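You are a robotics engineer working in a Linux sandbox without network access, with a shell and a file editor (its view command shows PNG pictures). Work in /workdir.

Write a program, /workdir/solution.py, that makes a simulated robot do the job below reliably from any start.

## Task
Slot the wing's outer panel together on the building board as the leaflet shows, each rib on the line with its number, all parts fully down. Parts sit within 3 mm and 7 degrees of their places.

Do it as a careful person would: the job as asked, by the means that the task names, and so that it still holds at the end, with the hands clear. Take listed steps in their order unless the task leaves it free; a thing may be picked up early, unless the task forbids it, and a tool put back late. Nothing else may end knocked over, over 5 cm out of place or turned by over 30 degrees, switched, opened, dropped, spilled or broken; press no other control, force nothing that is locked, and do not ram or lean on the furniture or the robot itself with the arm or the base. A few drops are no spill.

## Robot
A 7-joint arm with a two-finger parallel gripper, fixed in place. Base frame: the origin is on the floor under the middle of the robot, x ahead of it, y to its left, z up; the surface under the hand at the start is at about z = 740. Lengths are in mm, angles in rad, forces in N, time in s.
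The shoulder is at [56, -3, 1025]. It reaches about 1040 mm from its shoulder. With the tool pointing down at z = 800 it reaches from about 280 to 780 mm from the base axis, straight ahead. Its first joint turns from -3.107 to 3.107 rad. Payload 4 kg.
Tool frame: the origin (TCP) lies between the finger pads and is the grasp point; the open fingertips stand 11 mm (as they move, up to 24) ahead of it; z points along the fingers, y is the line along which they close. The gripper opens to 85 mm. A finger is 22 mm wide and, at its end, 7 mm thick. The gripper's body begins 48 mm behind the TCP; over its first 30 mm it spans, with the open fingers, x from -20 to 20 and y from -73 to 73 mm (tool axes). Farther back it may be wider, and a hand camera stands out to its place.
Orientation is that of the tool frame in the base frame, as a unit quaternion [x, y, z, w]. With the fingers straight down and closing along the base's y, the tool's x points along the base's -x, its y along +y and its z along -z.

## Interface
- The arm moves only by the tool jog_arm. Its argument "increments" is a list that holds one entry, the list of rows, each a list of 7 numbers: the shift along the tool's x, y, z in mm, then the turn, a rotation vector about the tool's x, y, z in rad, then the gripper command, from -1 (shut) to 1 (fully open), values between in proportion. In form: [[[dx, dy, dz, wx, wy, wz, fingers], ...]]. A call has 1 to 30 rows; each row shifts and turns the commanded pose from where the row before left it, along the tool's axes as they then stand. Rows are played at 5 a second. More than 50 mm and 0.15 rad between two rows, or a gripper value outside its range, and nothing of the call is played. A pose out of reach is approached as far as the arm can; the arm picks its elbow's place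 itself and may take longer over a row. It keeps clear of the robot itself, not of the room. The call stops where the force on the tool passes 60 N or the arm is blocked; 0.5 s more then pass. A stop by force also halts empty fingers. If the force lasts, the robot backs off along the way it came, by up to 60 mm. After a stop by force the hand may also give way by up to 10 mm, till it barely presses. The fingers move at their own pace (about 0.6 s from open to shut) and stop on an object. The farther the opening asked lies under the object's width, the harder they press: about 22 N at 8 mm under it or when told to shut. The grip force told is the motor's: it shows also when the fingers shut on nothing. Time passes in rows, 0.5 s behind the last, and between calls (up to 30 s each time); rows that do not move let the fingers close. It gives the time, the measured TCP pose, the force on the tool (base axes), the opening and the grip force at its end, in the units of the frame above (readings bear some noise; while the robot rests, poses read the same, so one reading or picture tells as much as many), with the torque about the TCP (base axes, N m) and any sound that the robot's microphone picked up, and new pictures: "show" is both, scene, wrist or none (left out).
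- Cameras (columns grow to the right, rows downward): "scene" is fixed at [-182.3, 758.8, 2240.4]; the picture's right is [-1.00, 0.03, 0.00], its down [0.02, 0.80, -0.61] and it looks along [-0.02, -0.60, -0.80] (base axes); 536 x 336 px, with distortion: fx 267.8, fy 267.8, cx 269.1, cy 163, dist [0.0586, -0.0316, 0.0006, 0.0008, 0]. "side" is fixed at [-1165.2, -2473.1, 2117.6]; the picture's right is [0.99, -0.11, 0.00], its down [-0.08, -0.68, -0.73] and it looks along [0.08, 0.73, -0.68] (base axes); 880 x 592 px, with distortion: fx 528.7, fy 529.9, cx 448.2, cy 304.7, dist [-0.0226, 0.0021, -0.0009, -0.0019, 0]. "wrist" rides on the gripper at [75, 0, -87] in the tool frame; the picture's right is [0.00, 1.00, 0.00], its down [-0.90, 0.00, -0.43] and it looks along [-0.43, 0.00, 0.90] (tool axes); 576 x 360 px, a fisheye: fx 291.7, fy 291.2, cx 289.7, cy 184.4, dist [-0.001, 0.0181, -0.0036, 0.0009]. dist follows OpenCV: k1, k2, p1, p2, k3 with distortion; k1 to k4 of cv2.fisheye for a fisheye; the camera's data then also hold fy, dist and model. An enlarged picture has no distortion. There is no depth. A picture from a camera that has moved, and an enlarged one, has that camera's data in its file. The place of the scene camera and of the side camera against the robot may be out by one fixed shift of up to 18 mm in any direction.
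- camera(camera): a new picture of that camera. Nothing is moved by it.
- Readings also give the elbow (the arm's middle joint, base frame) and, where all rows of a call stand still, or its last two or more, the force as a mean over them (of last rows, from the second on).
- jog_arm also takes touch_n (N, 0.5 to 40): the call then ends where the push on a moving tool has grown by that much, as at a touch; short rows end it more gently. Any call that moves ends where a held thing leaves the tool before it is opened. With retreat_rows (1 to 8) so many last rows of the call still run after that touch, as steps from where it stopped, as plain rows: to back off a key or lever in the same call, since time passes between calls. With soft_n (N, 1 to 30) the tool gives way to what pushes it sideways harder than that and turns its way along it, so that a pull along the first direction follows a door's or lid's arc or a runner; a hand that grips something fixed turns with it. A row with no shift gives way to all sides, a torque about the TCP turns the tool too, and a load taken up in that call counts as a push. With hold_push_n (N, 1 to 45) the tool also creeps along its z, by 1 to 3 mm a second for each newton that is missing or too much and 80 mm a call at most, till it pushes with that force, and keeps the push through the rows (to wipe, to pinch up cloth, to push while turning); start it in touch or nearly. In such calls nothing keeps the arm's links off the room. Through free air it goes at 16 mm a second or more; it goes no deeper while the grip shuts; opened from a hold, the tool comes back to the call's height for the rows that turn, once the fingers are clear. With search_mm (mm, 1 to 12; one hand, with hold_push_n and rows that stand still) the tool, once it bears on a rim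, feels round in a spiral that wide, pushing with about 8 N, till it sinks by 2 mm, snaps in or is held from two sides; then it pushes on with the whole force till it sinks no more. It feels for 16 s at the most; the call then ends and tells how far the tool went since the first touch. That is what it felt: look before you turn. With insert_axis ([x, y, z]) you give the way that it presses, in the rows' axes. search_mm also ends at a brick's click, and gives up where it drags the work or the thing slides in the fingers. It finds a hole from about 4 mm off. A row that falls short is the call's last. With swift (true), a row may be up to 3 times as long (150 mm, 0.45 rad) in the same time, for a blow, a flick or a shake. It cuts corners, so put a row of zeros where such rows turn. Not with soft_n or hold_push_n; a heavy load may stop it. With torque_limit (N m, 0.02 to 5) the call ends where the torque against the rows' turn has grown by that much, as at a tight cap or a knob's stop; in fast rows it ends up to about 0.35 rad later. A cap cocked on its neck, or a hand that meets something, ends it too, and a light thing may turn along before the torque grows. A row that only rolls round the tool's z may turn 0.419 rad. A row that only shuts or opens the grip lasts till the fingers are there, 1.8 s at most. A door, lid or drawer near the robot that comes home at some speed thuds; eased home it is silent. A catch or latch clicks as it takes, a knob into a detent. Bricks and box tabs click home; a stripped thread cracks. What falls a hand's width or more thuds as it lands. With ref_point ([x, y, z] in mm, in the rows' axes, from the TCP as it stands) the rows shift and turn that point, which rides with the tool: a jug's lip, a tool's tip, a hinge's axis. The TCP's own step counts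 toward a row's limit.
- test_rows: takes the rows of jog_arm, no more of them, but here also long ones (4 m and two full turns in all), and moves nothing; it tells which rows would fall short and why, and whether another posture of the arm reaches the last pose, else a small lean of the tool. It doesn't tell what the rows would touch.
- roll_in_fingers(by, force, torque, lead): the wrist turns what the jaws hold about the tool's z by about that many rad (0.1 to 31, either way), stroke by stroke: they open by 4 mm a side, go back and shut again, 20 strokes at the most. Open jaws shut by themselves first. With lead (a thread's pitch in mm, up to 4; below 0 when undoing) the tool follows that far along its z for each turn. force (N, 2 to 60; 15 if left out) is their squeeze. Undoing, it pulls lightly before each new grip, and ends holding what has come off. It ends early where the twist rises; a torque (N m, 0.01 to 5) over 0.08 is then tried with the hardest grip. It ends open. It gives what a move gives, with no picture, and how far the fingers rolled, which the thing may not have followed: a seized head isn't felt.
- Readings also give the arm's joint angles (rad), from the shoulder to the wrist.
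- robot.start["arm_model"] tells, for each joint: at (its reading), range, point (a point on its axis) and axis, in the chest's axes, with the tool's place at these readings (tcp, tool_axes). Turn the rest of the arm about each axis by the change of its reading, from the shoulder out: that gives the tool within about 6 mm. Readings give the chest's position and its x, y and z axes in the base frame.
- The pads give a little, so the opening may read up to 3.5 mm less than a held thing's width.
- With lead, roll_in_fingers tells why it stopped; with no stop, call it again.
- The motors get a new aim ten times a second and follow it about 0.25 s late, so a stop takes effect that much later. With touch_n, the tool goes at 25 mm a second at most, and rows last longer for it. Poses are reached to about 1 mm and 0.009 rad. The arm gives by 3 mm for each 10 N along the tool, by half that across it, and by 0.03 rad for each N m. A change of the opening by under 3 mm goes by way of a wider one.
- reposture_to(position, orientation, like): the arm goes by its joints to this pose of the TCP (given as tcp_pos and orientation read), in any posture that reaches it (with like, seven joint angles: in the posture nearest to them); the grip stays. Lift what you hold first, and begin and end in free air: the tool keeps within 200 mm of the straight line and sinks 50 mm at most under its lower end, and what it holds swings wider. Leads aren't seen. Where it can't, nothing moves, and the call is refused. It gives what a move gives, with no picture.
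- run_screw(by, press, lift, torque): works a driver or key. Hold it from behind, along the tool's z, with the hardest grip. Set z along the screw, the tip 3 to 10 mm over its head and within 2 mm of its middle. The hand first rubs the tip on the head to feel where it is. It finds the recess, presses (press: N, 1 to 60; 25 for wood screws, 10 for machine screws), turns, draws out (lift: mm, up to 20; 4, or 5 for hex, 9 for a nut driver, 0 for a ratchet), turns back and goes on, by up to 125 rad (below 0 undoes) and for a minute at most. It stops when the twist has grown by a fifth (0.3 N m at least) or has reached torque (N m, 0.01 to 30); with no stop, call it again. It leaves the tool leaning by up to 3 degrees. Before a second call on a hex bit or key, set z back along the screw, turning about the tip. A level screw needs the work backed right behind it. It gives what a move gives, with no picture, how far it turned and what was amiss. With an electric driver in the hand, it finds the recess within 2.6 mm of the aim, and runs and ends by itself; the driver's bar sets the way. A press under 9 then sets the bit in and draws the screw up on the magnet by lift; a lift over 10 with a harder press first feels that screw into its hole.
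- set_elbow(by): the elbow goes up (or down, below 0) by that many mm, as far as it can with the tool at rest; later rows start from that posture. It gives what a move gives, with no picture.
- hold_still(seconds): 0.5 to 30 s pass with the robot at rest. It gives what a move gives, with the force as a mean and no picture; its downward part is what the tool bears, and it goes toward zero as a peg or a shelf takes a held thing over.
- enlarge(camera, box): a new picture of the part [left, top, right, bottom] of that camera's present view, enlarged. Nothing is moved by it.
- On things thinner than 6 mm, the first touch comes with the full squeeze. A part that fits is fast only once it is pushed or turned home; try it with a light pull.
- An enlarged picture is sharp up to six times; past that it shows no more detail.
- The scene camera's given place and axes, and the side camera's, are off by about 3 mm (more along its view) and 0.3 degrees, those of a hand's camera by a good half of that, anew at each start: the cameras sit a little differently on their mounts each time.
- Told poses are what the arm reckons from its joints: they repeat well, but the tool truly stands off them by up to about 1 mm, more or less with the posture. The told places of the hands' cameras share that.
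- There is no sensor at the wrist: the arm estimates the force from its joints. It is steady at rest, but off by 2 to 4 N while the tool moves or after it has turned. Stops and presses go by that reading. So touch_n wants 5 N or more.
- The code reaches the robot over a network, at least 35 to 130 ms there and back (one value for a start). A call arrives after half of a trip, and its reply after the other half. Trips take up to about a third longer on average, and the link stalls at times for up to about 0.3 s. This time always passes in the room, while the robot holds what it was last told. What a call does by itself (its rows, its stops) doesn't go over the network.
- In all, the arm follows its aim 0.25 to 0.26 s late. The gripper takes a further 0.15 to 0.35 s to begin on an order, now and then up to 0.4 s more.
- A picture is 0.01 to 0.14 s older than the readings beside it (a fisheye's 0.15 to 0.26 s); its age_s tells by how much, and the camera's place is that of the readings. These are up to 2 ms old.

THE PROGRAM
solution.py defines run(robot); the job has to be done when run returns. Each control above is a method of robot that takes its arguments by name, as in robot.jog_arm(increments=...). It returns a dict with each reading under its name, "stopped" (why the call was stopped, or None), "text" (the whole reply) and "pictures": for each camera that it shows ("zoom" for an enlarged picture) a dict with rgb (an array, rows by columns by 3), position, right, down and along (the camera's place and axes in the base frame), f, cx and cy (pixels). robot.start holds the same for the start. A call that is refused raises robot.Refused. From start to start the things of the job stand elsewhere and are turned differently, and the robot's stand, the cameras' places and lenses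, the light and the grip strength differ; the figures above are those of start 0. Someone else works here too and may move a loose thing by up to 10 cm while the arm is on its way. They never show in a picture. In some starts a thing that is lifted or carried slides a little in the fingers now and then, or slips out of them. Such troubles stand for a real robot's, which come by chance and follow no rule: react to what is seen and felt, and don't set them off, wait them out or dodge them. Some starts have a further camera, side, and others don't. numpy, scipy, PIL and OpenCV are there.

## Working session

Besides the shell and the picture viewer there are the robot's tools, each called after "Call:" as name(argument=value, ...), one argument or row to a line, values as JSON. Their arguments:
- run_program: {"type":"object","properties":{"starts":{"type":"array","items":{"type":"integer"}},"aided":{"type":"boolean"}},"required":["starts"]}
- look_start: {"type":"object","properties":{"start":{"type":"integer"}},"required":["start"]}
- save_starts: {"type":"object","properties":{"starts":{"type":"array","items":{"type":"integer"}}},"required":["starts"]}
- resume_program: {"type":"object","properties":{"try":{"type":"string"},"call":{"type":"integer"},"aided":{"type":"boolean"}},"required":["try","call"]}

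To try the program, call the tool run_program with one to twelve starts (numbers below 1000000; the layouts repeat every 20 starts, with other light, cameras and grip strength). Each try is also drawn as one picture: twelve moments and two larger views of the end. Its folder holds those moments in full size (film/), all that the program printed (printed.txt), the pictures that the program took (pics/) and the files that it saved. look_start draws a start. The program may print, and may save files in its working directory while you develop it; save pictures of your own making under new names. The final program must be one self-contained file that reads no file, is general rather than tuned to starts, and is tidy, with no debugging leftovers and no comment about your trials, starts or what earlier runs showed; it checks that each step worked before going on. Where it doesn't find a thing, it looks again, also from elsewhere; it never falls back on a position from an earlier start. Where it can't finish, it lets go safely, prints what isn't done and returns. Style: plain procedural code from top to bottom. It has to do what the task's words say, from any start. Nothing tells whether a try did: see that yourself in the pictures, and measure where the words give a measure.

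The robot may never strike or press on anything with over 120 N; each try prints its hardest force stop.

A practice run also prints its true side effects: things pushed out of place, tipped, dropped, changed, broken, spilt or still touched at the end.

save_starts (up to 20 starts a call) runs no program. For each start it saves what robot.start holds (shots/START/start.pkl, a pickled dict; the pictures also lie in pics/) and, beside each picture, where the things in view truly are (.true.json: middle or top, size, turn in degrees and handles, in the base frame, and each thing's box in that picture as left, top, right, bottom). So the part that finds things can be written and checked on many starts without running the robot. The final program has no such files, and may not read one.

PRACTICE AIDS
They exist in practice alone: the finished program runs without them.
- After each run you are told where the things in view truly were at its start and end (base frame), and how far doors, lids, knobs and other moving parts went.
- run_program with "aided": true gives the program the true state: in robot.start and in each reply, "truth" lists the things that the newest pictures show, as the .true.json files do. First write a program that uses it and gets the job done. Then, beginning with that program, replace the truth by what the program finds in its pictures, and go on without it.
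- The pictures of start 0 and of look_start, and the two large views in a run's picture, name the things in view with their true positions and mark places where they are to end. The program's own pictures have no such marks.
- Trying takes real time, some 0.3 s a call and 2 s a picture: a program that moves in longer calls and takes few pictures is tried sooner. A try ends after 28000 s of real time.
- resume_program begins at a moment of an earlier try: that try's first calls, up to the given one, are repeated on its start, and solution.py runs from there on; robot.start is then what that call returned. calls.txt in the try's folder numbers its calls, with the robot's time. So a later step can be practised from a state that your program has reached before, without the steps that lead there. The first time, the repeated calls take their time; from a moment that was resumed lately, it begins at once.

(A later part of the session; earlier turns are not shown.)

View /workdir/pics/a.png

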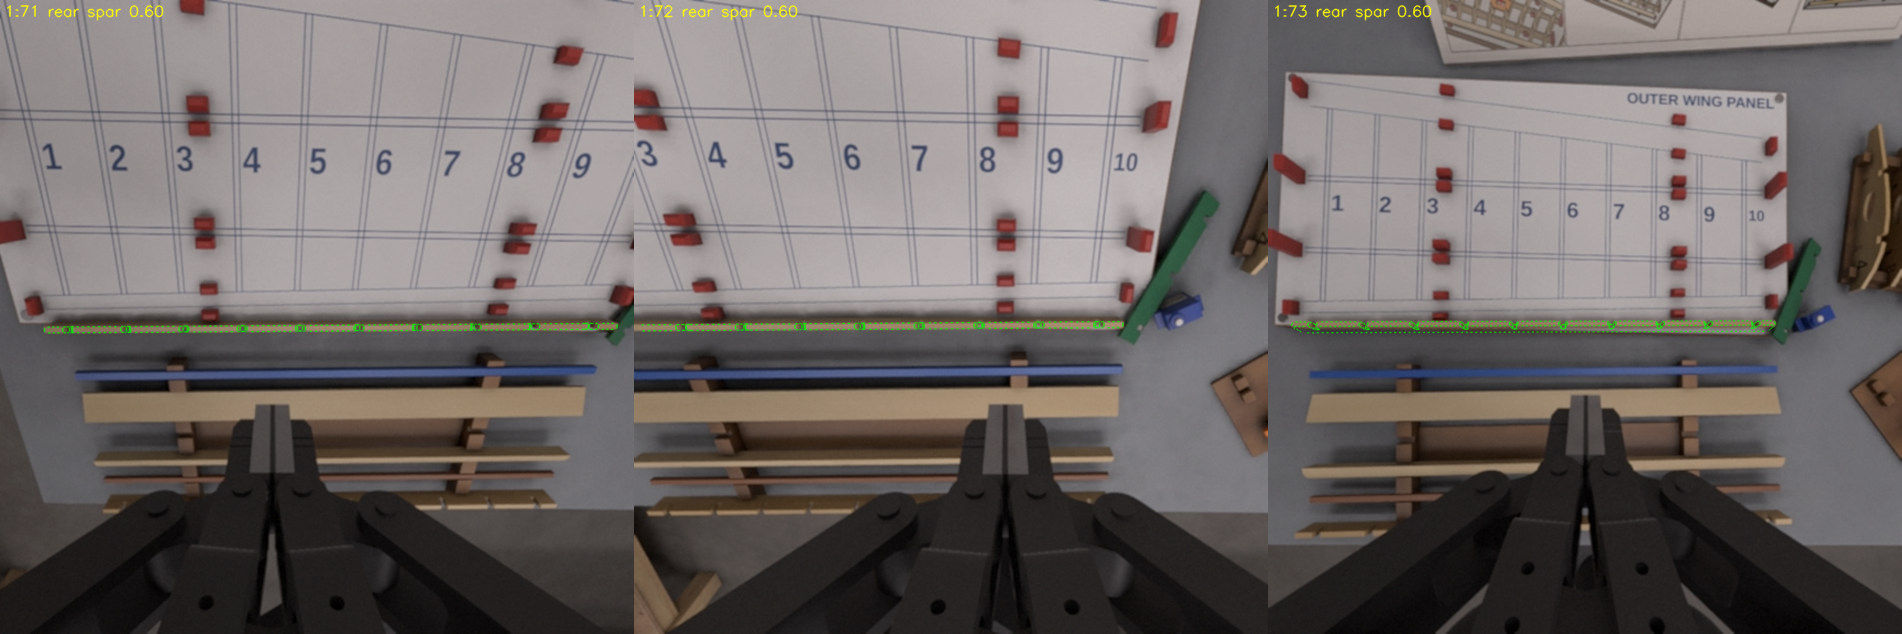

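```bash
cd /workdir && wc -l src/*.py && cat build.sh final.sh && cat src/a_geom.py src/b_kit.py
```

```text
  157 src/a_geom.py
  121 src/b_kit.py
  136 src/c_see.py
  118 src/d_search.py
  175 src/e_arm.py
  273 src/f_find.py
  415 src/g_job.py
   96 src/z_dev.py
 1491 total
#!/bin/bash
cd /workdir; cat src/[a-y]_*.py > core.py; cat src/[a-z]_*.py > solution.py
cat >> core.py <<'F'
def tw(T): return twist(T)*[1,1,1,1e3,1e3,1e3]
def note(*a): print(*[round(float(x),2) if isinstance(x,(float,np.floating)) else x for x in a])
F
python3 -c "import core"
#!/bin/bash
cd /workdir; cat src/[a-y]_*.py | grep -v '^ *\(note\|trouble\|snap\)(' > solution.py; python3 -c "import solution"; python3 -m pyflakes solution.py 2>&1 | head; wc solution.py; awk 'length>124' solution.py | wc -l
"""Dry fit of the wing's outer panel on its building board.

Every part has a small solid model. Poses come from fitting the models' edges to pictures
of the hand camera; seating is felt from the arm's height and then checked by sight.
Lengths are in mm and poses are 4 x 4 matrices. In the board's frame, which the parts share,
x runs from the root to the tip, y from the main spar to the trailing edge, and z up.
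"""
import contextlib
import itertools
import time

import cv2
import numpy as np
from numpy.linalg import inv, norm
from scipy.optimize import least_squares, linear_sum_assignment
from scipy.spatial.transform import Rotation


# ---------------------------------------------------------------- poses

def frame(shift=(0, 0, 0), turn=(0, 0, 0)):
    pose = np.eye(4)
    pose[:3, :3] = Rotation.from_rotvec(turn).as_matrix()
    pose[:3, 3] = shift
    return pose


def twist(pose):
    """The shift and the rotation vector of a pose, as six numbers."""
    return np.r_[pose[:3, 3], Rotation.from_matrix(pose[:3, :3]).as_rotvec()]


def moved(pose, points):
    return np.asarray(points) @ pose[:3, :3].T + pose[:3, 3]


def raised(pose, height):
    return frame((0, 0, height)) @ pose


def turn_about(point, turn):
    return frame(point, turn) @ frame(-np.asarray(point, float))


def unit(vectors):
    return vectors / np.maximum(norm(vectors, axis=-1, keepdims=True), 1e-9)


def wrapped(angle):
    return (angle + np.pi) % (2 * np.pi) - np.pi


def heading(vector):
    return np.arctan2(vector[1], vector[0])


# ---------------------------------------------------------------- solid models

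CELL = 0.2  # grid on which a plate's outline is drawn


def within(solid, flat):
    """Which points of a plate's plane lie inside its outline."""
    cells = np.rint((flat - solid["corner"]) / CELL).astype(int)
    rows, columns = solid["mask"].shape
    return solid["mask"][cells[..., 1].clip(0, rows - 1), cells[..., 0].clip(0, columns - 1)] > 0


def spread(start, end, spacing, least=2):
    count = max(least, int(norm(end - start) / spacing))
    return start + (end - start) * ((np.arange(count) + 1) / (count + 1))[:, None]


def plate(outline, axis, low, high, hole=None, pose=np.eye(4), spacing=4):
    """An outline in two axes, drawn out along the third from low to high.

    Its edge samples hold a point, a direction and the normals of the two faces that meet
    there; its skin samples hold a point and a normal.
    """
    loops = [np.array(loop, float) for loop in (outline, hole) if loop is not None]
    corner = loops[0].min(0) - 1
    mask = np.zeros(np.rint((loops[0].max(0) + 1 - corner) / CELL).astype(int)[::-1], np.uint8)
    cv2.fillPoly(mask, [np.rint((loop - corner) / CELL).astype(np.int32) for loop in loops], 1)
    axes = pose @ np.eye(4)[:, [a for a in range(3) if a != axis] + [axis, 3]]
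    solid = {"mask": mask, "corner": corner, "axes": axes,
             "box": np.array([[*loops[0].min(0), low], [*loops[0].max(0), high]])}
    out = np.array([0, 0, 1.0])
    edges, skin = [], []
    for loop, sense in zip(loops, (1, -1)):
        ring = np.c_[loop, np.zeros(len(loop))]
        ways = unit(np.roll(ring, -1, 0) - ring)
        normals = np.cross(ways, out) * sense * np.sign(cv2.contourArea(loop.astype(np.float32), True))
        for i, (start, end) in enumerate(zip(ring, np.roll(ring, -1, 0))):
            for point in spread(start, end, spacing, 1 + (norm(end - start) > 2.5)):
                edges.append((point + low * out, ways[i], normals[i], -out))
                edges.append((point + high * out, ways[i], normals[i], out))
                skin += [(p, normals[i]) for p in spread(point + low * out, point + high * out, spacing, 1)]
            edges += [(p, out, normals[i - 1], normals[i])
                      for p in spread(start + low * out, start + high * out, spacing)]
    grid = np.array(list(itertools.product(*(spread(*solid["box"][:, [a]], spacing)[:, 0] for a in (0, 1)))))
    inner = np.all([within(solid, grid + step) for step in ((1, 0), (-1, 0), (0, 1), (0, -1))], 0)
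    for flat in grid[inner]:
        skin += [(np.r_[flat, low], -out), (np.r_[flat, high], out)]
    solid["edges"] = carried_samples(axes, np.array(edges))
    solid["skin"] = carried_samples(axes, np.array(skin))
    solid["corners"] = moved(axes, [[*flat, level] for flat in loops[0] for level in (low, high)])
    return solid


def carried_samples(pose, samples):
    result = samples @ pose[:3, :3].T
    result[:, 0] += pose[:3, 3]
    return result


def body(*solids):
    model = {key: np.concatenate([solid[key] for solid in solids]) for key in ("edges", "skin", "corners")}
    model["solids"] = solids
    model["middle"] = (model["corners"].min(0) + model["corners"].max(0)) / 2
    model["size"] = np.ptp(model["corners"], axis=0)
    model["balance"] = model["skin"][:, 0, 0].mean()
    return model


def group(members):
    """One model made of several (model, pose) members."""
    return body(*({**solid, "axes": pose @ solid["axes"], "corners": moved(pose, solid["corners"]),
                   "edges": carried_samples(pose, solid["edges"]), "skin": carried_samples(pose, solid["skin"])}
                  for model, pose in members for solid in model["solids"]))


def oblong(left, right, low, high):
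    return [(left, low), (right, low), (right, high), (left, high)]


def slot(middle, width, mouth, floor, lead=1.5):
    """The corners of a slot with a bevelled mouth, from left to right."""
    throat = mouth + np.sign(floor - mouth) * 1.3 * lead
    side = [(width / 2 + lead, mouth), (width / 2, throat), (width / 2, floor)]
    return [(middle - u, v) for u, v in side] + [(middle + u, v) for u, v in side[::-1]]


def hidden(points, eye, obstacles):
    """Which points are screened from the eye by any of the (model, pose) obstacles."""
    result = np.zeros(len(points), bool)
    for model, pose in obstacles:
        for solid in model["solids"]:
            back = inv(pose @ solid["axes"])
            starts = moved(back, points)
            ways = moved(back, eye) - starts + 1e-9
            crossings = (solid["box"][:, None] - starts) / ways
            first, last = crossings.min(0).max(1).clip(0, 1), crossings.max(0).min(1).clip(0, 1)
            hit = np.flatnonzero((first < last) & ~result)
            steps = first[hit, None] + (last - first)[hit, None] * np.linspace(0, 1, 16) ** 1.5
            result[hit] = within(solid, starts[hit, None, :2] + steps[..., None] * ways[hit, None, :2]).any(1)
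    return result


# ---------------------------------------------------------------- the kit

TABLE = 740.0
RIB_LINES = -180 + 40.0 * np.arange(10)
REAR = 62.0
LEADING = frame((0, -42.12, 0), (0, 0, 0.0347))
TRAILING = frame((0, 118.53, 0), (0, 0, -0.0898))
# A rack's frame is at the height at which its parts stand. Its blocks are given by their sides and tops.
RACK_HEIGHTS = {"strips": 12, "ribs": 6, "brace": 4, "tray": 14, "servo": 0}
RACK_BLOCKS = {"strips": [(-114, 114, 42, 82, -7), (-126, -114, -6, 130, 5), (114, 126, -6, 130, 5)],
               "ribs": [(-30, 90, -134, 134, 0), (-28, -20, -134, 134, 8), (78, 86, -134, 134, 8)],
               "brace": [(-40, 40, -16, 16, 0), (-26, -18, -12, 12, 6), (18, 26, -12, 12, 6)],
               "tray": [(-40, 40, -22, 22, -10)]}
SPINE = (0, 65, -7)  # a clear, flat place on the strips' rack
LEAFLET = 235  # from this far behind the main spar on, the leaflet hides the table
# A paint is a hue and its spread in degrees, and the saturation at which it fully counts.
WOOD, BROWN, RED = (37, 10, 0.22), (19, 10, 0.28), (2, 11, 0.5)
GREEN, ORANGE, BLUE = (130, 25, 0.17), (23, 11, 0.6), (226, 16, 0.34)


def spar(height):
    slots = [corner for x in RIB_LINES for corner in slot(x, 3.8, height, height / 2)]
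    return body(plate([(-196, 0), (-196, height), *slots, (196, height), (196, 0)], 1, -2, 2))


def strip(section, length):
    return body(plate(section, 0, -length / 2, length / 2))


def rib(number):
    nose, tail = -44.09 + 1.39 * number, 126.2 - 3.6 * number
    top = [(nose, 13), (0.68 * nose, 22), (0.32 * nose, 27.3), (-3.9, 28.4), (-3.4, 27.7), (-3.4, 23),
           (3.4, 23), (3.4, 27.7), (4.4, 29), *(slot(14, 3.8, 29, 19, 1) if number <= 3 else []), (20, 29)]
    top += [(21.6, 27.5), (21.6, 20.5), (50.4, 20.5), (50.4, 24)] if number in (6, 7) else [(40, 26)]
    top += [(58.2, 22.4), (59.1, 21.2), (59.1, 16.5), (64.9, 16.5), (64.9, 20.9), (tail, 9.5)]
    bottom = [(nose, 0), *slot(0, 4.8, 0, 9), *slot(REAR, 4.8, 0, 6), (tail, 0)]
    hole = [(36 + 13.6 * np.cos(a), 11 + 5.5 * np.sin(a)) for a in np.arange(12) * np.pi / 6]
    return body(plate(top + bottom[::-1], 1, -1.5, 1.5, hole))


def brace():
    slots = [corner for x in (-40, 0, 40) for corner in slot(x, 3.8, 0, 6)]
    return body(plate([(-52, 16), (-52, 0), *slots, (52, 0), (52, 16)], 1, -1.5, 1.5))


def tray():
    half = np.array([(18.1, -19), (18.1, -14), (26, -14), (26, 14), (18.1, 14), (18.1, 19)])
    return body(plate([*half, *-half], 2, 0, 3, oblong(-11.8, 11.8, -6.3, 6.3)))


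def servo():
    ring = np.array([(np.cos(a), np.sin(a)) for a in np.arange(12) * np.pi / 6])
    return body(plate(oblong(-11.5, 11.5, -6, 6), 2, 1, 26), plate(oblong(-16, 16, -6, 6), 2, 16, 18),
                plate(5.6 * ring + (5.5, 0), 2, 26, 28.5), plate(2.35 * ring + (5.5, 0), 2, 28.5, 31))


def building_board():
    """The board's red blocks, with its printed lines as ink samples and the slab that bears them."""
    blocks = []
    for line, apart, height, end, stop in ((frame(), 5.78, 8, 200.1, 28), (frame((0, REAR, 0)), 5.78, 5, 200.1, 21),
                                           (LEADING, 8.91, 4, 200.7, 7), (TRAILING, 14.9, 3, 201.4, 7)):
        places = [((x / line[0, 0], side * apart, 0), 0, height) for x in (-80, 120) for side in (-1, 1)]
        places += [((side * end, 0, 0), np.pi / 2, stop) for side in (-1, 1)]
        for place, yaw, tall in places:
            pose = line @ frame(place, (0, 0, yaw))
            blocks += [plate(oblong(-6, 6, -3.5, 3.5), 2, 0, tall, pose=pose),
                       plate(oblong(-4, 4, -1.5, 1.5), 2, tall + 3.8, tall + 4, pose=pose)]
    lines = [((0.993 * x + side, -28, 0), (0.993 * x + side, 88, 0)) for x in RIB_LINES for side in (-1.87, 1.87)]
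    lines += [((-192, y, 0), (192, y, 0)) for y in (-1.43, 2.52, 59.72, 63.91)]
    ink = [(point, unit(end - start), (0, 0, 1), (0, 0, 0)) for start, end in np.array(lines)
           for point in spread(start, end, 4)]
    return {**body(*blocks), "ink": np.array(ink), "slab": body(plate(oblong(-218, 218, -64, 152), 2, -15, 0))}


def rack_shape(rack):
    return body(*(plate(oblong(*sides), 2, -RACK_HEIGHTS[rack], top) for *sides, top in RACK_BLOCKS[rack]))


def hand_shape(gap):
    """The gripper in the tool's frame, a little oversize, as far as it blocks the camera's view."""
    inner, tip = gap / 2 - 0.3, finger_reach(gap) + 0.5
    finger = np.array([(inner, tip), (inner + 8, tip), (inner + 16, tip - 10), (inner + 16, tip - 40), (inner, tip - 40)])
    links = np.array([(inner + 1, tip - 42), (inner + 24, tip - 38), (70, -62), (70, -90), (4, -90), (4, -60)])
    return body(*(plate(outline * (side, 1), 0, -half, half, spacing=200)
                  for outline, half in ((finger, 12.5), (links, 20)) for side in (-1, 1)),
                plate(oblong(-45, 45, -90, -50), 0, -22, 22, spacing=200))


def finger_reach(gap):
    """How far the fingertips stand ahead of the TCP at this opening."""
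    return np.interp(gap, (0, 13, 28, 43, 64, 85), (24.3, 24.7, 24.1, 22.5, 18.3, 11.3))


def kit():
    """The parts of each of the leaflet's steps.

    A part's x runs along it and the fingers close along its y. home is its pose on the board, and
    entry the height over that from which it can meet something. grip is its thickness, and the
    x and z on it that the fingertips go to. store names the rack that it comes in, and bay its place
    there; stand will be its pose there. rack tells where it is now: in its store, on the "board", or,
    while it is loose, None. snags are the places where the fingers have failed to take it.
    """
    def part(name, model, paint, home, entry, grip, store, bay=0):
        return {"name": name, "model": model, "paint": paint, "home": home, "entry": entry,
                "grip": grip, "store": store, "rack": store, "bay": bay, "pose": None, "snags": []}

    nose = [(-4, 0), (5, 0), (5, 13), (0.7, 12), (-3, 9), (-5, 5)]
    wedge = [(-11, 0), (11, 0), (11, 3.3), (-11, 9.5)]
    top, cap = strip(oblong(-3, 3, 0, 6), 392), strip(oblong(-2.5, 2.5, 0, 4.5), 392)
    return [[part("main spar", spar(18), WOOD, frame(), 35, (4, 0, 3), "strips", 0),
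             part("rear spar", spar(12), WOOD, frame((0, REAR, 0)), 28, (4, 0, 2.5), "strips", 69)],
            [part("leading edge", strip(nose, 391), WOOD, LEADING, 14, (10, 0, 1), "strips", 45),
             part("trailing edge", strip(wedge, 391), WOOD, TRAILING, 14, (22, 0, -1), "strips", 97)],
            [part(f"rib {k + 1}", rib(k + 1), WOOD, frame((x, -0.4, 0), (0, 0, np.pi / 2)), 21, (3, 25, 8), "ribs")
             for k, x in enumerate(RIB_LINES)],
            [part("brace", brace(), GREEN, frame((-140, 13.8, 13)), 19, (3, -20, 7), "brace")],
            [part("servo tray", tray(), ORANGE, frame((40, 35.6, 20.5)), 10, (38, 0, -4), "tray")],
            [part("servo", servo(), BLUE, frame((40, 35.8, 7.5)), 18, (12, 0, 17.5), "servo")],
            [part("top spar", top, BLUE, frame((0, 0, 23)), 12, (6, 0, -2), "strips", 124),
             part("thin spar cap", cap, BROWN, frame((0, REAR - 0.2, 16.5)), 12, (5, 0, -2), "strips", 22)]]
```

```bash
cd /workdir && cat src/c_see.py src/d_search.py
```

```text
# ---------------------------------------------------------------- seeing

MOUNT = frame((75, 0, -87.1), (0, -0.4445, 0)) @ frame(turn=(0, 0, np.pi / 2))  # the hand camera on the tool


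def camera_pose(picture):
    axes = np.column_stack([picture[key] for key in ("right", "down", "along")])
    return frame(picture["position"], Rotation.from_matrix(axes).as_rotvec())


def white_of(pictures):
    """The camera's colour cast, from the brighter and paler part of its pictures."""
    pixels = np.concatenate([picture["rgb"][::4, ::4].reshape(-1, 3) for picture in pictures]) + 1.0
    pixels = pixels[(pixels.max(1) < 252) & (pixels.min(1) > 0.7 * pixels.max(1))]
    pixels = pixels[pixels.sum(1) >= np.percentile(pixels.sum(1), 60)]
    return np.median(pixels / pixels.mean(1, keepdims=True), axis=0)


def make_view(picture, eye, white, screens):
    """A picture with its camera, its maps of edges, ink lines and colours, and what blocks it."""
    rgb = cv2.GaussianBlur((picture["rgb"] / white).astype(np.float32), (0, 0), 0.8)
    level = cv2.GaussianBlur(rgb.mean(2), (0, 0), 8) + 30
    dx, dy = (cv2.Sobel(rgb, -1, *order, scale=1 / 8) / level[..., None] for order in ((1, 0), (0, 1)))
    xx, xy, yy = (dx * dx).mean(2), (dx * dy).mean(2), (dy * dy).mean(2)
    faint = max(0.008 ** 2, 5 * np.median(xx + yy))
    red = cv2.GaussianBlur(rgb[..., 0], (0, 0), max(0.7, picture["f"] / 600))
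    ink = np.dstack([cv2.Sobel(red, -1, *order) / level for order in ((2, 0), (1, 1), (0, 2))])
    return {"eye": eye, "f": picture["f"], "centre": np.array([picture["cx"], picture["cy"]]),
            "size": np.array(rgb.shape[1::-1]), "screens": screens,
            "edges": np.dstack([xx, xy, yy]) / faint,
            "ink": ink / max(0.015, 5 * np.median(abs(ink))),
            "grain": np.dstack([xx - yy, 2 * xy]) / (xx + yy + 4 * faint)[..., None],
            "hsv": cv2.cvtColor(rgb + 8, cv2.COLOR_RGB2HSV)}


def likeness(view, paint):
    hue, spread_of_hue, saturation = paint
    off = ((view["hsv"][..., 0] - hue + 180) % 360 - 180) / spread_of_hue
    return np.exp(-0.5 * off ** 2) * (2 * view["hsv"][..., 1] / saturation - 1).clip(0, 1)


def to_pixels(view, points):
    """Pixels of points that are given in the camera's frame."""
    return view["centre"] + view["f"] * points[..., :2] / np.maximum(points[..., 2:], 1)


def values_at(image, pixels, method=cv2.INTER_LINEAR):
    return cv2.remap(image, pixels.astype(np.float32), None, method)


def in_sight(samples, pose, view, obstacles):
    """Those edge or ink samples of a model that should show in the view."""
    placed = carried_samples(pose, samples)
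    eye = view["eye"][:3, 3]
    facing = np.einsum("ijk,ik->ij", placed[:, 2:], unit(eye - placed[:, 0]))
    sharp = (samples[:, 2] * samples[:, 3]).sum(1) < 0.7
    pixels = to_pixels(view, moved(inv(view["eye"]), placed[:, 0]))
    shown = (facing.max(1) > 0.05) & (sharp | (facing.min(1) < 0)) & ((pixels > 4) & (pixels < view["size"] - 5)).all(1)
    clear = placed[shown, 0] + 0.4 * unit(placed[shown, 2] + placed[shown, 3])
    return samples[shown][~hidden(clear, eye, [*obstacles, *view["screens"]])]


def lines_near(samples, pose, view, kind, painted, freedom, pivot):
    """The clearest lines of the picture that run alongside each sample, as far off as the freedom allows.

    Gives rows that tell how a twist about the pivot shifts each sample, the lines' offsets,
    both in multiples of the measuring noise, and how clear each line is, from 0 to 1.
    An edge counts for little unless the thing's paint shows just inside it.
    """
    to_camera = inv(view["eye"]) @ pose
    points = samples[:, 0]
    rays = points - inv(to_camera)[:3, 3]
    across = unit(np.cross(rays, samples[:, 1]))
    rows = np.c_[across, np.cross(points - pivot, across)]
    noise = np.hypot(0.12, 0.4 * norm(rays, axis=1, keepdims=True) / view["f"])
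    steps = (2.5 * norm(rows * freedom, axis=1, keepdims=True).clip(0, 4) + 4 * noise) * np.linspace(-1, 1, 121)
    pixels = to_pixels(view, moved(to_camera, points[:, None] + steps[..., None] * across[:, None]))
    tensors = values_at(view[kind], pixels, cv2.INTER_CUBIC)
    nx, ny = unit(across @ to_camera[:2, :3].T).T
    strength = np.einsum("ijk,ik->ij", tensors, np.c_[nx * nx, 2 * nx * ny, ny * ny])
    peaks = (strength == cv2.dilate(strength, np.ones((1, 7)))) & (strength > 0.7 * (tensors[..., 0] + tensors[..., 2]))
    peaks[:, [0, -1]] = False
    clarity = peaks * (1 - 1 / np.sqrt(strength.clip(1)))
    if kind == "edges":
        inward = -np.sign(((samples[:, 2] + samples[:, 3]) * across).sum(1, keepdims=True)) * np.c_[nx, ny]
        clarity *= (3 * values_at(painted, pixels + 2.5 * inward[:, None])).clip(0.3, 1)
    best = np.argsort(-clarity, axis=1)[:, :6]
    return rows / noise, np.take_along_axis(steps / noise, best, 1), np.take_along_axis(clarity, best, 1)


def best_twist(rows, offsets, clarity, trials, freedom, so_far):
    """Draws each trial twist to the lines nearest to it. Gives the best, and the share of samples on a line."""
    prior = np.diag((1 + len(rows) / 100) / np.square(freedom))
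    telling = ((rows @ inv(rows.T @ rows + prior)) * rows).sum(1)
    telling = (telling / telling.mean()).clip(0.5, 4)
    for scale in (4, 3, 2, 2, 1.5, 1.2, 1.2):
        misses = offsets - (trials @ rows.T)[..., None]
        pulls = clarity / (1 + (misses / scale) ** 2)
        miss, pull = np.take_along_axis(misses, pulls.argmax(2)[..., None], 2)[..., 0], pulls.max(2)
        weighted = rows.T * (telling * pull / (1 + (miss / scale) ** 2))[:, None]
        drive = weighted @ miss[..., None] - ((so_far + trials) @ prior)[..., None]
        trials = trials + np.linalg.solve(weighted @ rows + prior, drive)[..., 0]
    best = np.argmax(pull @ telling - 0.7 * (so_far + trials) ** 2 @ prior.diagonal())
    return trials[best], float(np.average((abs(miss[best]) < 2) & (pull[best] > 0), weights=telling))


def fit(thing, pose, views, obstacles, freedom, pivot=None):
    """Refines a pose on the edges in the views. Gives it with the share of the edges that agree.

    freedom is the pose's uncertainty along and about the model's axes through the pivot.
    """
    model, paints = thing["model"], [likeness(view, thing["paint"]) for view in views]
    pivot = model["middle"] if pivot is None else pivot
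    start, change = pose, np.zeros(6)
    for count, width in ((150, 1.0), (20, 0.2), (1, 0.0)):
        found = []
        for (view, painted), kind in itertools.product(zip(views, paints), sorted({"edges", "ink"} & set(model))):
            samples = in_sight(model[kind], pose, view, [(model, pose), *obstacles])
            if len(samples) > 5:
                found.append(lines_near(samples, pose, view, kind, painted, width * np.array(freedom), pivot))
        if not found:
            return start, 0.0
        trials = np.random.default_rng(0).normal(size=(count, 6)) * freedom * np.linspace(0, 1.5 * width, count)[:, None]
        step, agreement = best_twist(*map(np.concatenate, zip(*found)), trials, freedom, change)
        change += step
        pose = start @ frame(change[:3]) @ turn_about(pivot, change[3:])
    return pose, agreement


def best_fit(thing, poses, *how):
    """The best of the fits from several poses, of which the first is the likeliest."""
    fits = [fit(thing, pose, *how) for pose in poses]
    best = max(fits, key=lambda result: result[1])
    return best if best[1] > fits[0][1] + 0.05 else fits[0]


def thinned(samples, count):
    return samples[np.random.default_rng(0).permutation(len(samples))[:count]]


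def top_marks(model, pose, count):
    """What a model shows from above, about its middle: points on it, points just off it, and weighted edges."""
    skin, edges, up, itself = model["skin"], model["edges"], pose[2, :3], [(model, np.eye(4))]
    skin = thinned(skin[skin[:, 1] @ up > 0.5], 3 * count)
    on = skin[~hidden(skin[:, 0] + 0.5 * skin[:, 1], 1e4 * up, itself), 0][:count]
    edges = edges[((edges[:, 2:] @ up).max(1) > 0.5) & ((edges[:, 2:] @ up).min(1) < 0.5)]
    edges = edges[~hidden(edges[:, 0] + 0.5 * (edges[:, 2] + edges[:, 3]), 1e4 * up, itself)]
    lengthwise = abs(edges[:, 1, 0]) > 0.5
    kinds = [thinned(edges[lengthwise], count), thinned(edges[~lengthwise], count // 2)]
    weights = np.concatenate([np.full(len(kind), share / len(kind)) for kind, share in zip(kinds, (0.6, 0.4))])
    edges = np.concatenate(kinds)
    off = edges[:, 0] + 3 * unit(np.cross(up, np.cross(edges[:, 2] + edges[:, 3], up)))
    off = thinned(off[~hidden(off - 30 * up, 1e4 * up, itself)], count // 2)
    return {"points": np.concatenate([on, off, edges[:, 0], edges[:, 0] + edges[:, 1]]) - model["middle"],
            "cuts": np.cumsum([len(on), len(off), len(edges)]), "weights": weights}


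def uncovered(view, obstacles):
    """1 for the pixels that are clear of the obstacles and of a border round them, else 0."""
    free = np.ones(view["size"][::-1], np.float32)
    for model, pose in obstacles:
        for solid in model["solids"]:
            corners = moved(inv(view["eye"]) @ pose, solid["corners"])
            hull = cv2.convexHull(to_pixels(view, corners).clip(-2e4, 2e4).round().astype(np.int32))
            border = int(3 * view["f"] / max(150, corners[:, 2].mean())) + 1
            cv2.polylines(cv2.fillConvexPoly(free, hull, 0), [hull], True, 0, border)
    return free


def clue_map(view, paint, others):
    """Channels: how much of the paint shows, the edges' grain (two), and what is in sight off the other things."""
    seen = uncovered(view, [*others, *view["screens"]])
    return np.dstack([likeness(view, paint), view["grain"], seen]) * seen[..., None]


def painted_spots(view, clues, height):
    """Where a paint shows, taken to be at this height. The parts that are drawn on the leaflet are left out."""
    rows, columns = np.nonzero(clues[..., 0] > 0.5)
    rays = np.c_[(np.c_[columns, rows] - view["centre"]) / view["f"], np.ones(len(rows))] @ view["eye"][:3, :3].T
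    spots, board = view["eye"][:3, 3] + rays * (height - view["eye"][2, 3]) / rays[:, 2:], view["board"]["pose"]
    return spots if board is None else spots[moved(inv(board), spots)[:, 1] < LEAFLET]


def place_of(model, pose):
    """A pose as the search handles it: the x, y and z of the model's middle, then yaw, pitch and roll."""
    return np.r_[moved(pose, model["middle"]), Rotation.from_matrix(pose[:3, :3]).as_euler("ZYX")]


def pose_at(model, place):
    return frame(place[:3], Rotation.from_euler("ZYX", place[3:]).as_rotvec()) @ frame(-model["middle"])


def ratings(marks, places, views, maps):
    """How well the marks suit the views at each of the places."""
    on, off, edges = marks["cuts"]
    result = []
    for batch in np.array_split(places, len(places) // 4000 + 1):
        turns = Rotation.from_euler("ZYX", batch[:, 3:]).as_matrix()
        world = (marks["points"] @ turns.swapaxes(1, 2) + batch[:, None, :3]).astype(np.float32)
        paint, grain, seen = 0, 0, 0
        for view, clues in zip(views, maps):
            pixels = to_pixels(view, moved(inv(view["eye"]).astype(np.float32), world))
            found = values_at(clues, pixels[:, :edges])
            ax, ay = np.moveaxis(pixels[:, edges:] - pixels[:, off:edges], -1, 0)
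            across = (ay * ay - ax * ax) * found[:, off:, 1] - 2 * ax * ay * found[:, off:, 2]
            paint, grain, seen = paint + found[..., 0], grain + across / (ax * ax + ay * ay + 1e-9), seen + found[..., 3]
        paint, grain, seen = paint / seen.clip(1), grain / seen[:, off:].clip(1), seen.clip(0, 1)
        colour = paint[:, :on].mean(1) - 0.4 * paint[:, on:off].mean(1)
        shown = 0.3 + 0.7 * seen.mean(1)
        result.append(colour.clip(0) / shown * (0.3 + grain @ marks["weights"] / shown))
    return np.concatenate(result)


def leaders(places, scores, apart, count):
    """The best places that are not too like one another."""
    order = np.argsort(-scores)
    return order[np.sort(np.unique(np.rint(places[order] / apart), axis=0, return_index=True)[1])[:count]]


def search(thing, pose, views, others=(), shift=950, turn=np.pi, loose=False):
    """Slides and turns a thing to where the views show it best. Gives the pose and its rating.

    With a wide shift it is tried wherever its paint shows. Only a loose thing may also rise and tilt.
    """
    model, random = thing["model"], np.random.default_rng(0)
    start, marks, finer = place_of(model, pose), top_marks(model, pose, 24), top_marks(model, pose, 80)
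    length, girth = norm(model["size"]), norm(model["size"][1:])
    scale = np.array([1, 1, 1, 3 / length, 3 / length, 2 / girth])
    span = np.array([shift, shift, 18 * loose, turn, min(0.3, 25 / length) * loose, 0.5 * loose])
    places = start + span * random.uniform(-1, 1, (40000 if shift > 50 else 12000 if loose else 3000, 6))
    clues = [clue_map(view, thing["paint"], others) for view in views]
    if shift > 50:
        spots = np.concatenate([painted_spots(view, clue, start[2]) for view, clue in zip(views, clues)])
        spots = spots[norm(spots - start[:3], axis=1) < shift]
        if len(spots) == 0:
            return pose, 0.0
        on = random.choice(marks["points"][:marks["cuts"][0]], len(places))
        places[:, :2] = (random.choice(spots, len(places)) - Rotation.from_euler("ZYX", places[:, 3:]).apply(on))[:, :2]
    for step in (3, 3, 2, 2, 1, 1, 0.5, 0.3) if shift > 10 else (1, 0.5, 0.3, 0.2):
        maps = [cv2.GaussianBlur(clue, (0, 0), 0.1 + 0.5 * step * view["f"] / (view["eye"][2, 3] - start[2]))
                for view, clue in zip(views, clues)]
        places = places.clip(start - 1.7 * span, start + 1.7 * span)
        if loose:
            ups = Rotation.from_euler("ZYX", places[:, 3:]).as_matrix()[:, 2]
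            places[:, 2] = places[:, 2].clip(TABLE - 1 + (ups @ (model["middle"] - model["corners"]).T).max(1))
        scores = ratings(marks, places, views, maps)
        places, marks = places[leaders(places, scores, 4 * step * scale, 40 if step > 0.5 else 12)], finer
        best, slides = places[0], np.arange(-min(shift, 90), min(shift, 90), step)
        jumps = random.standard_t(1.5, (40, *places.shape)).clip(-15, 15) * scale * step / (2 + loose)
        ways = [(np.cos(yaw), np.sin(yaw), 0, 0, 0, 0) for yaw in (best[3], best[3] + np.pi / 2)]
        places = np.concatenate([places, *(places + jumps), *(best + np.outer(slides, way) for way in ways)])
    return pose_at(model, best), float(scores.max())
```

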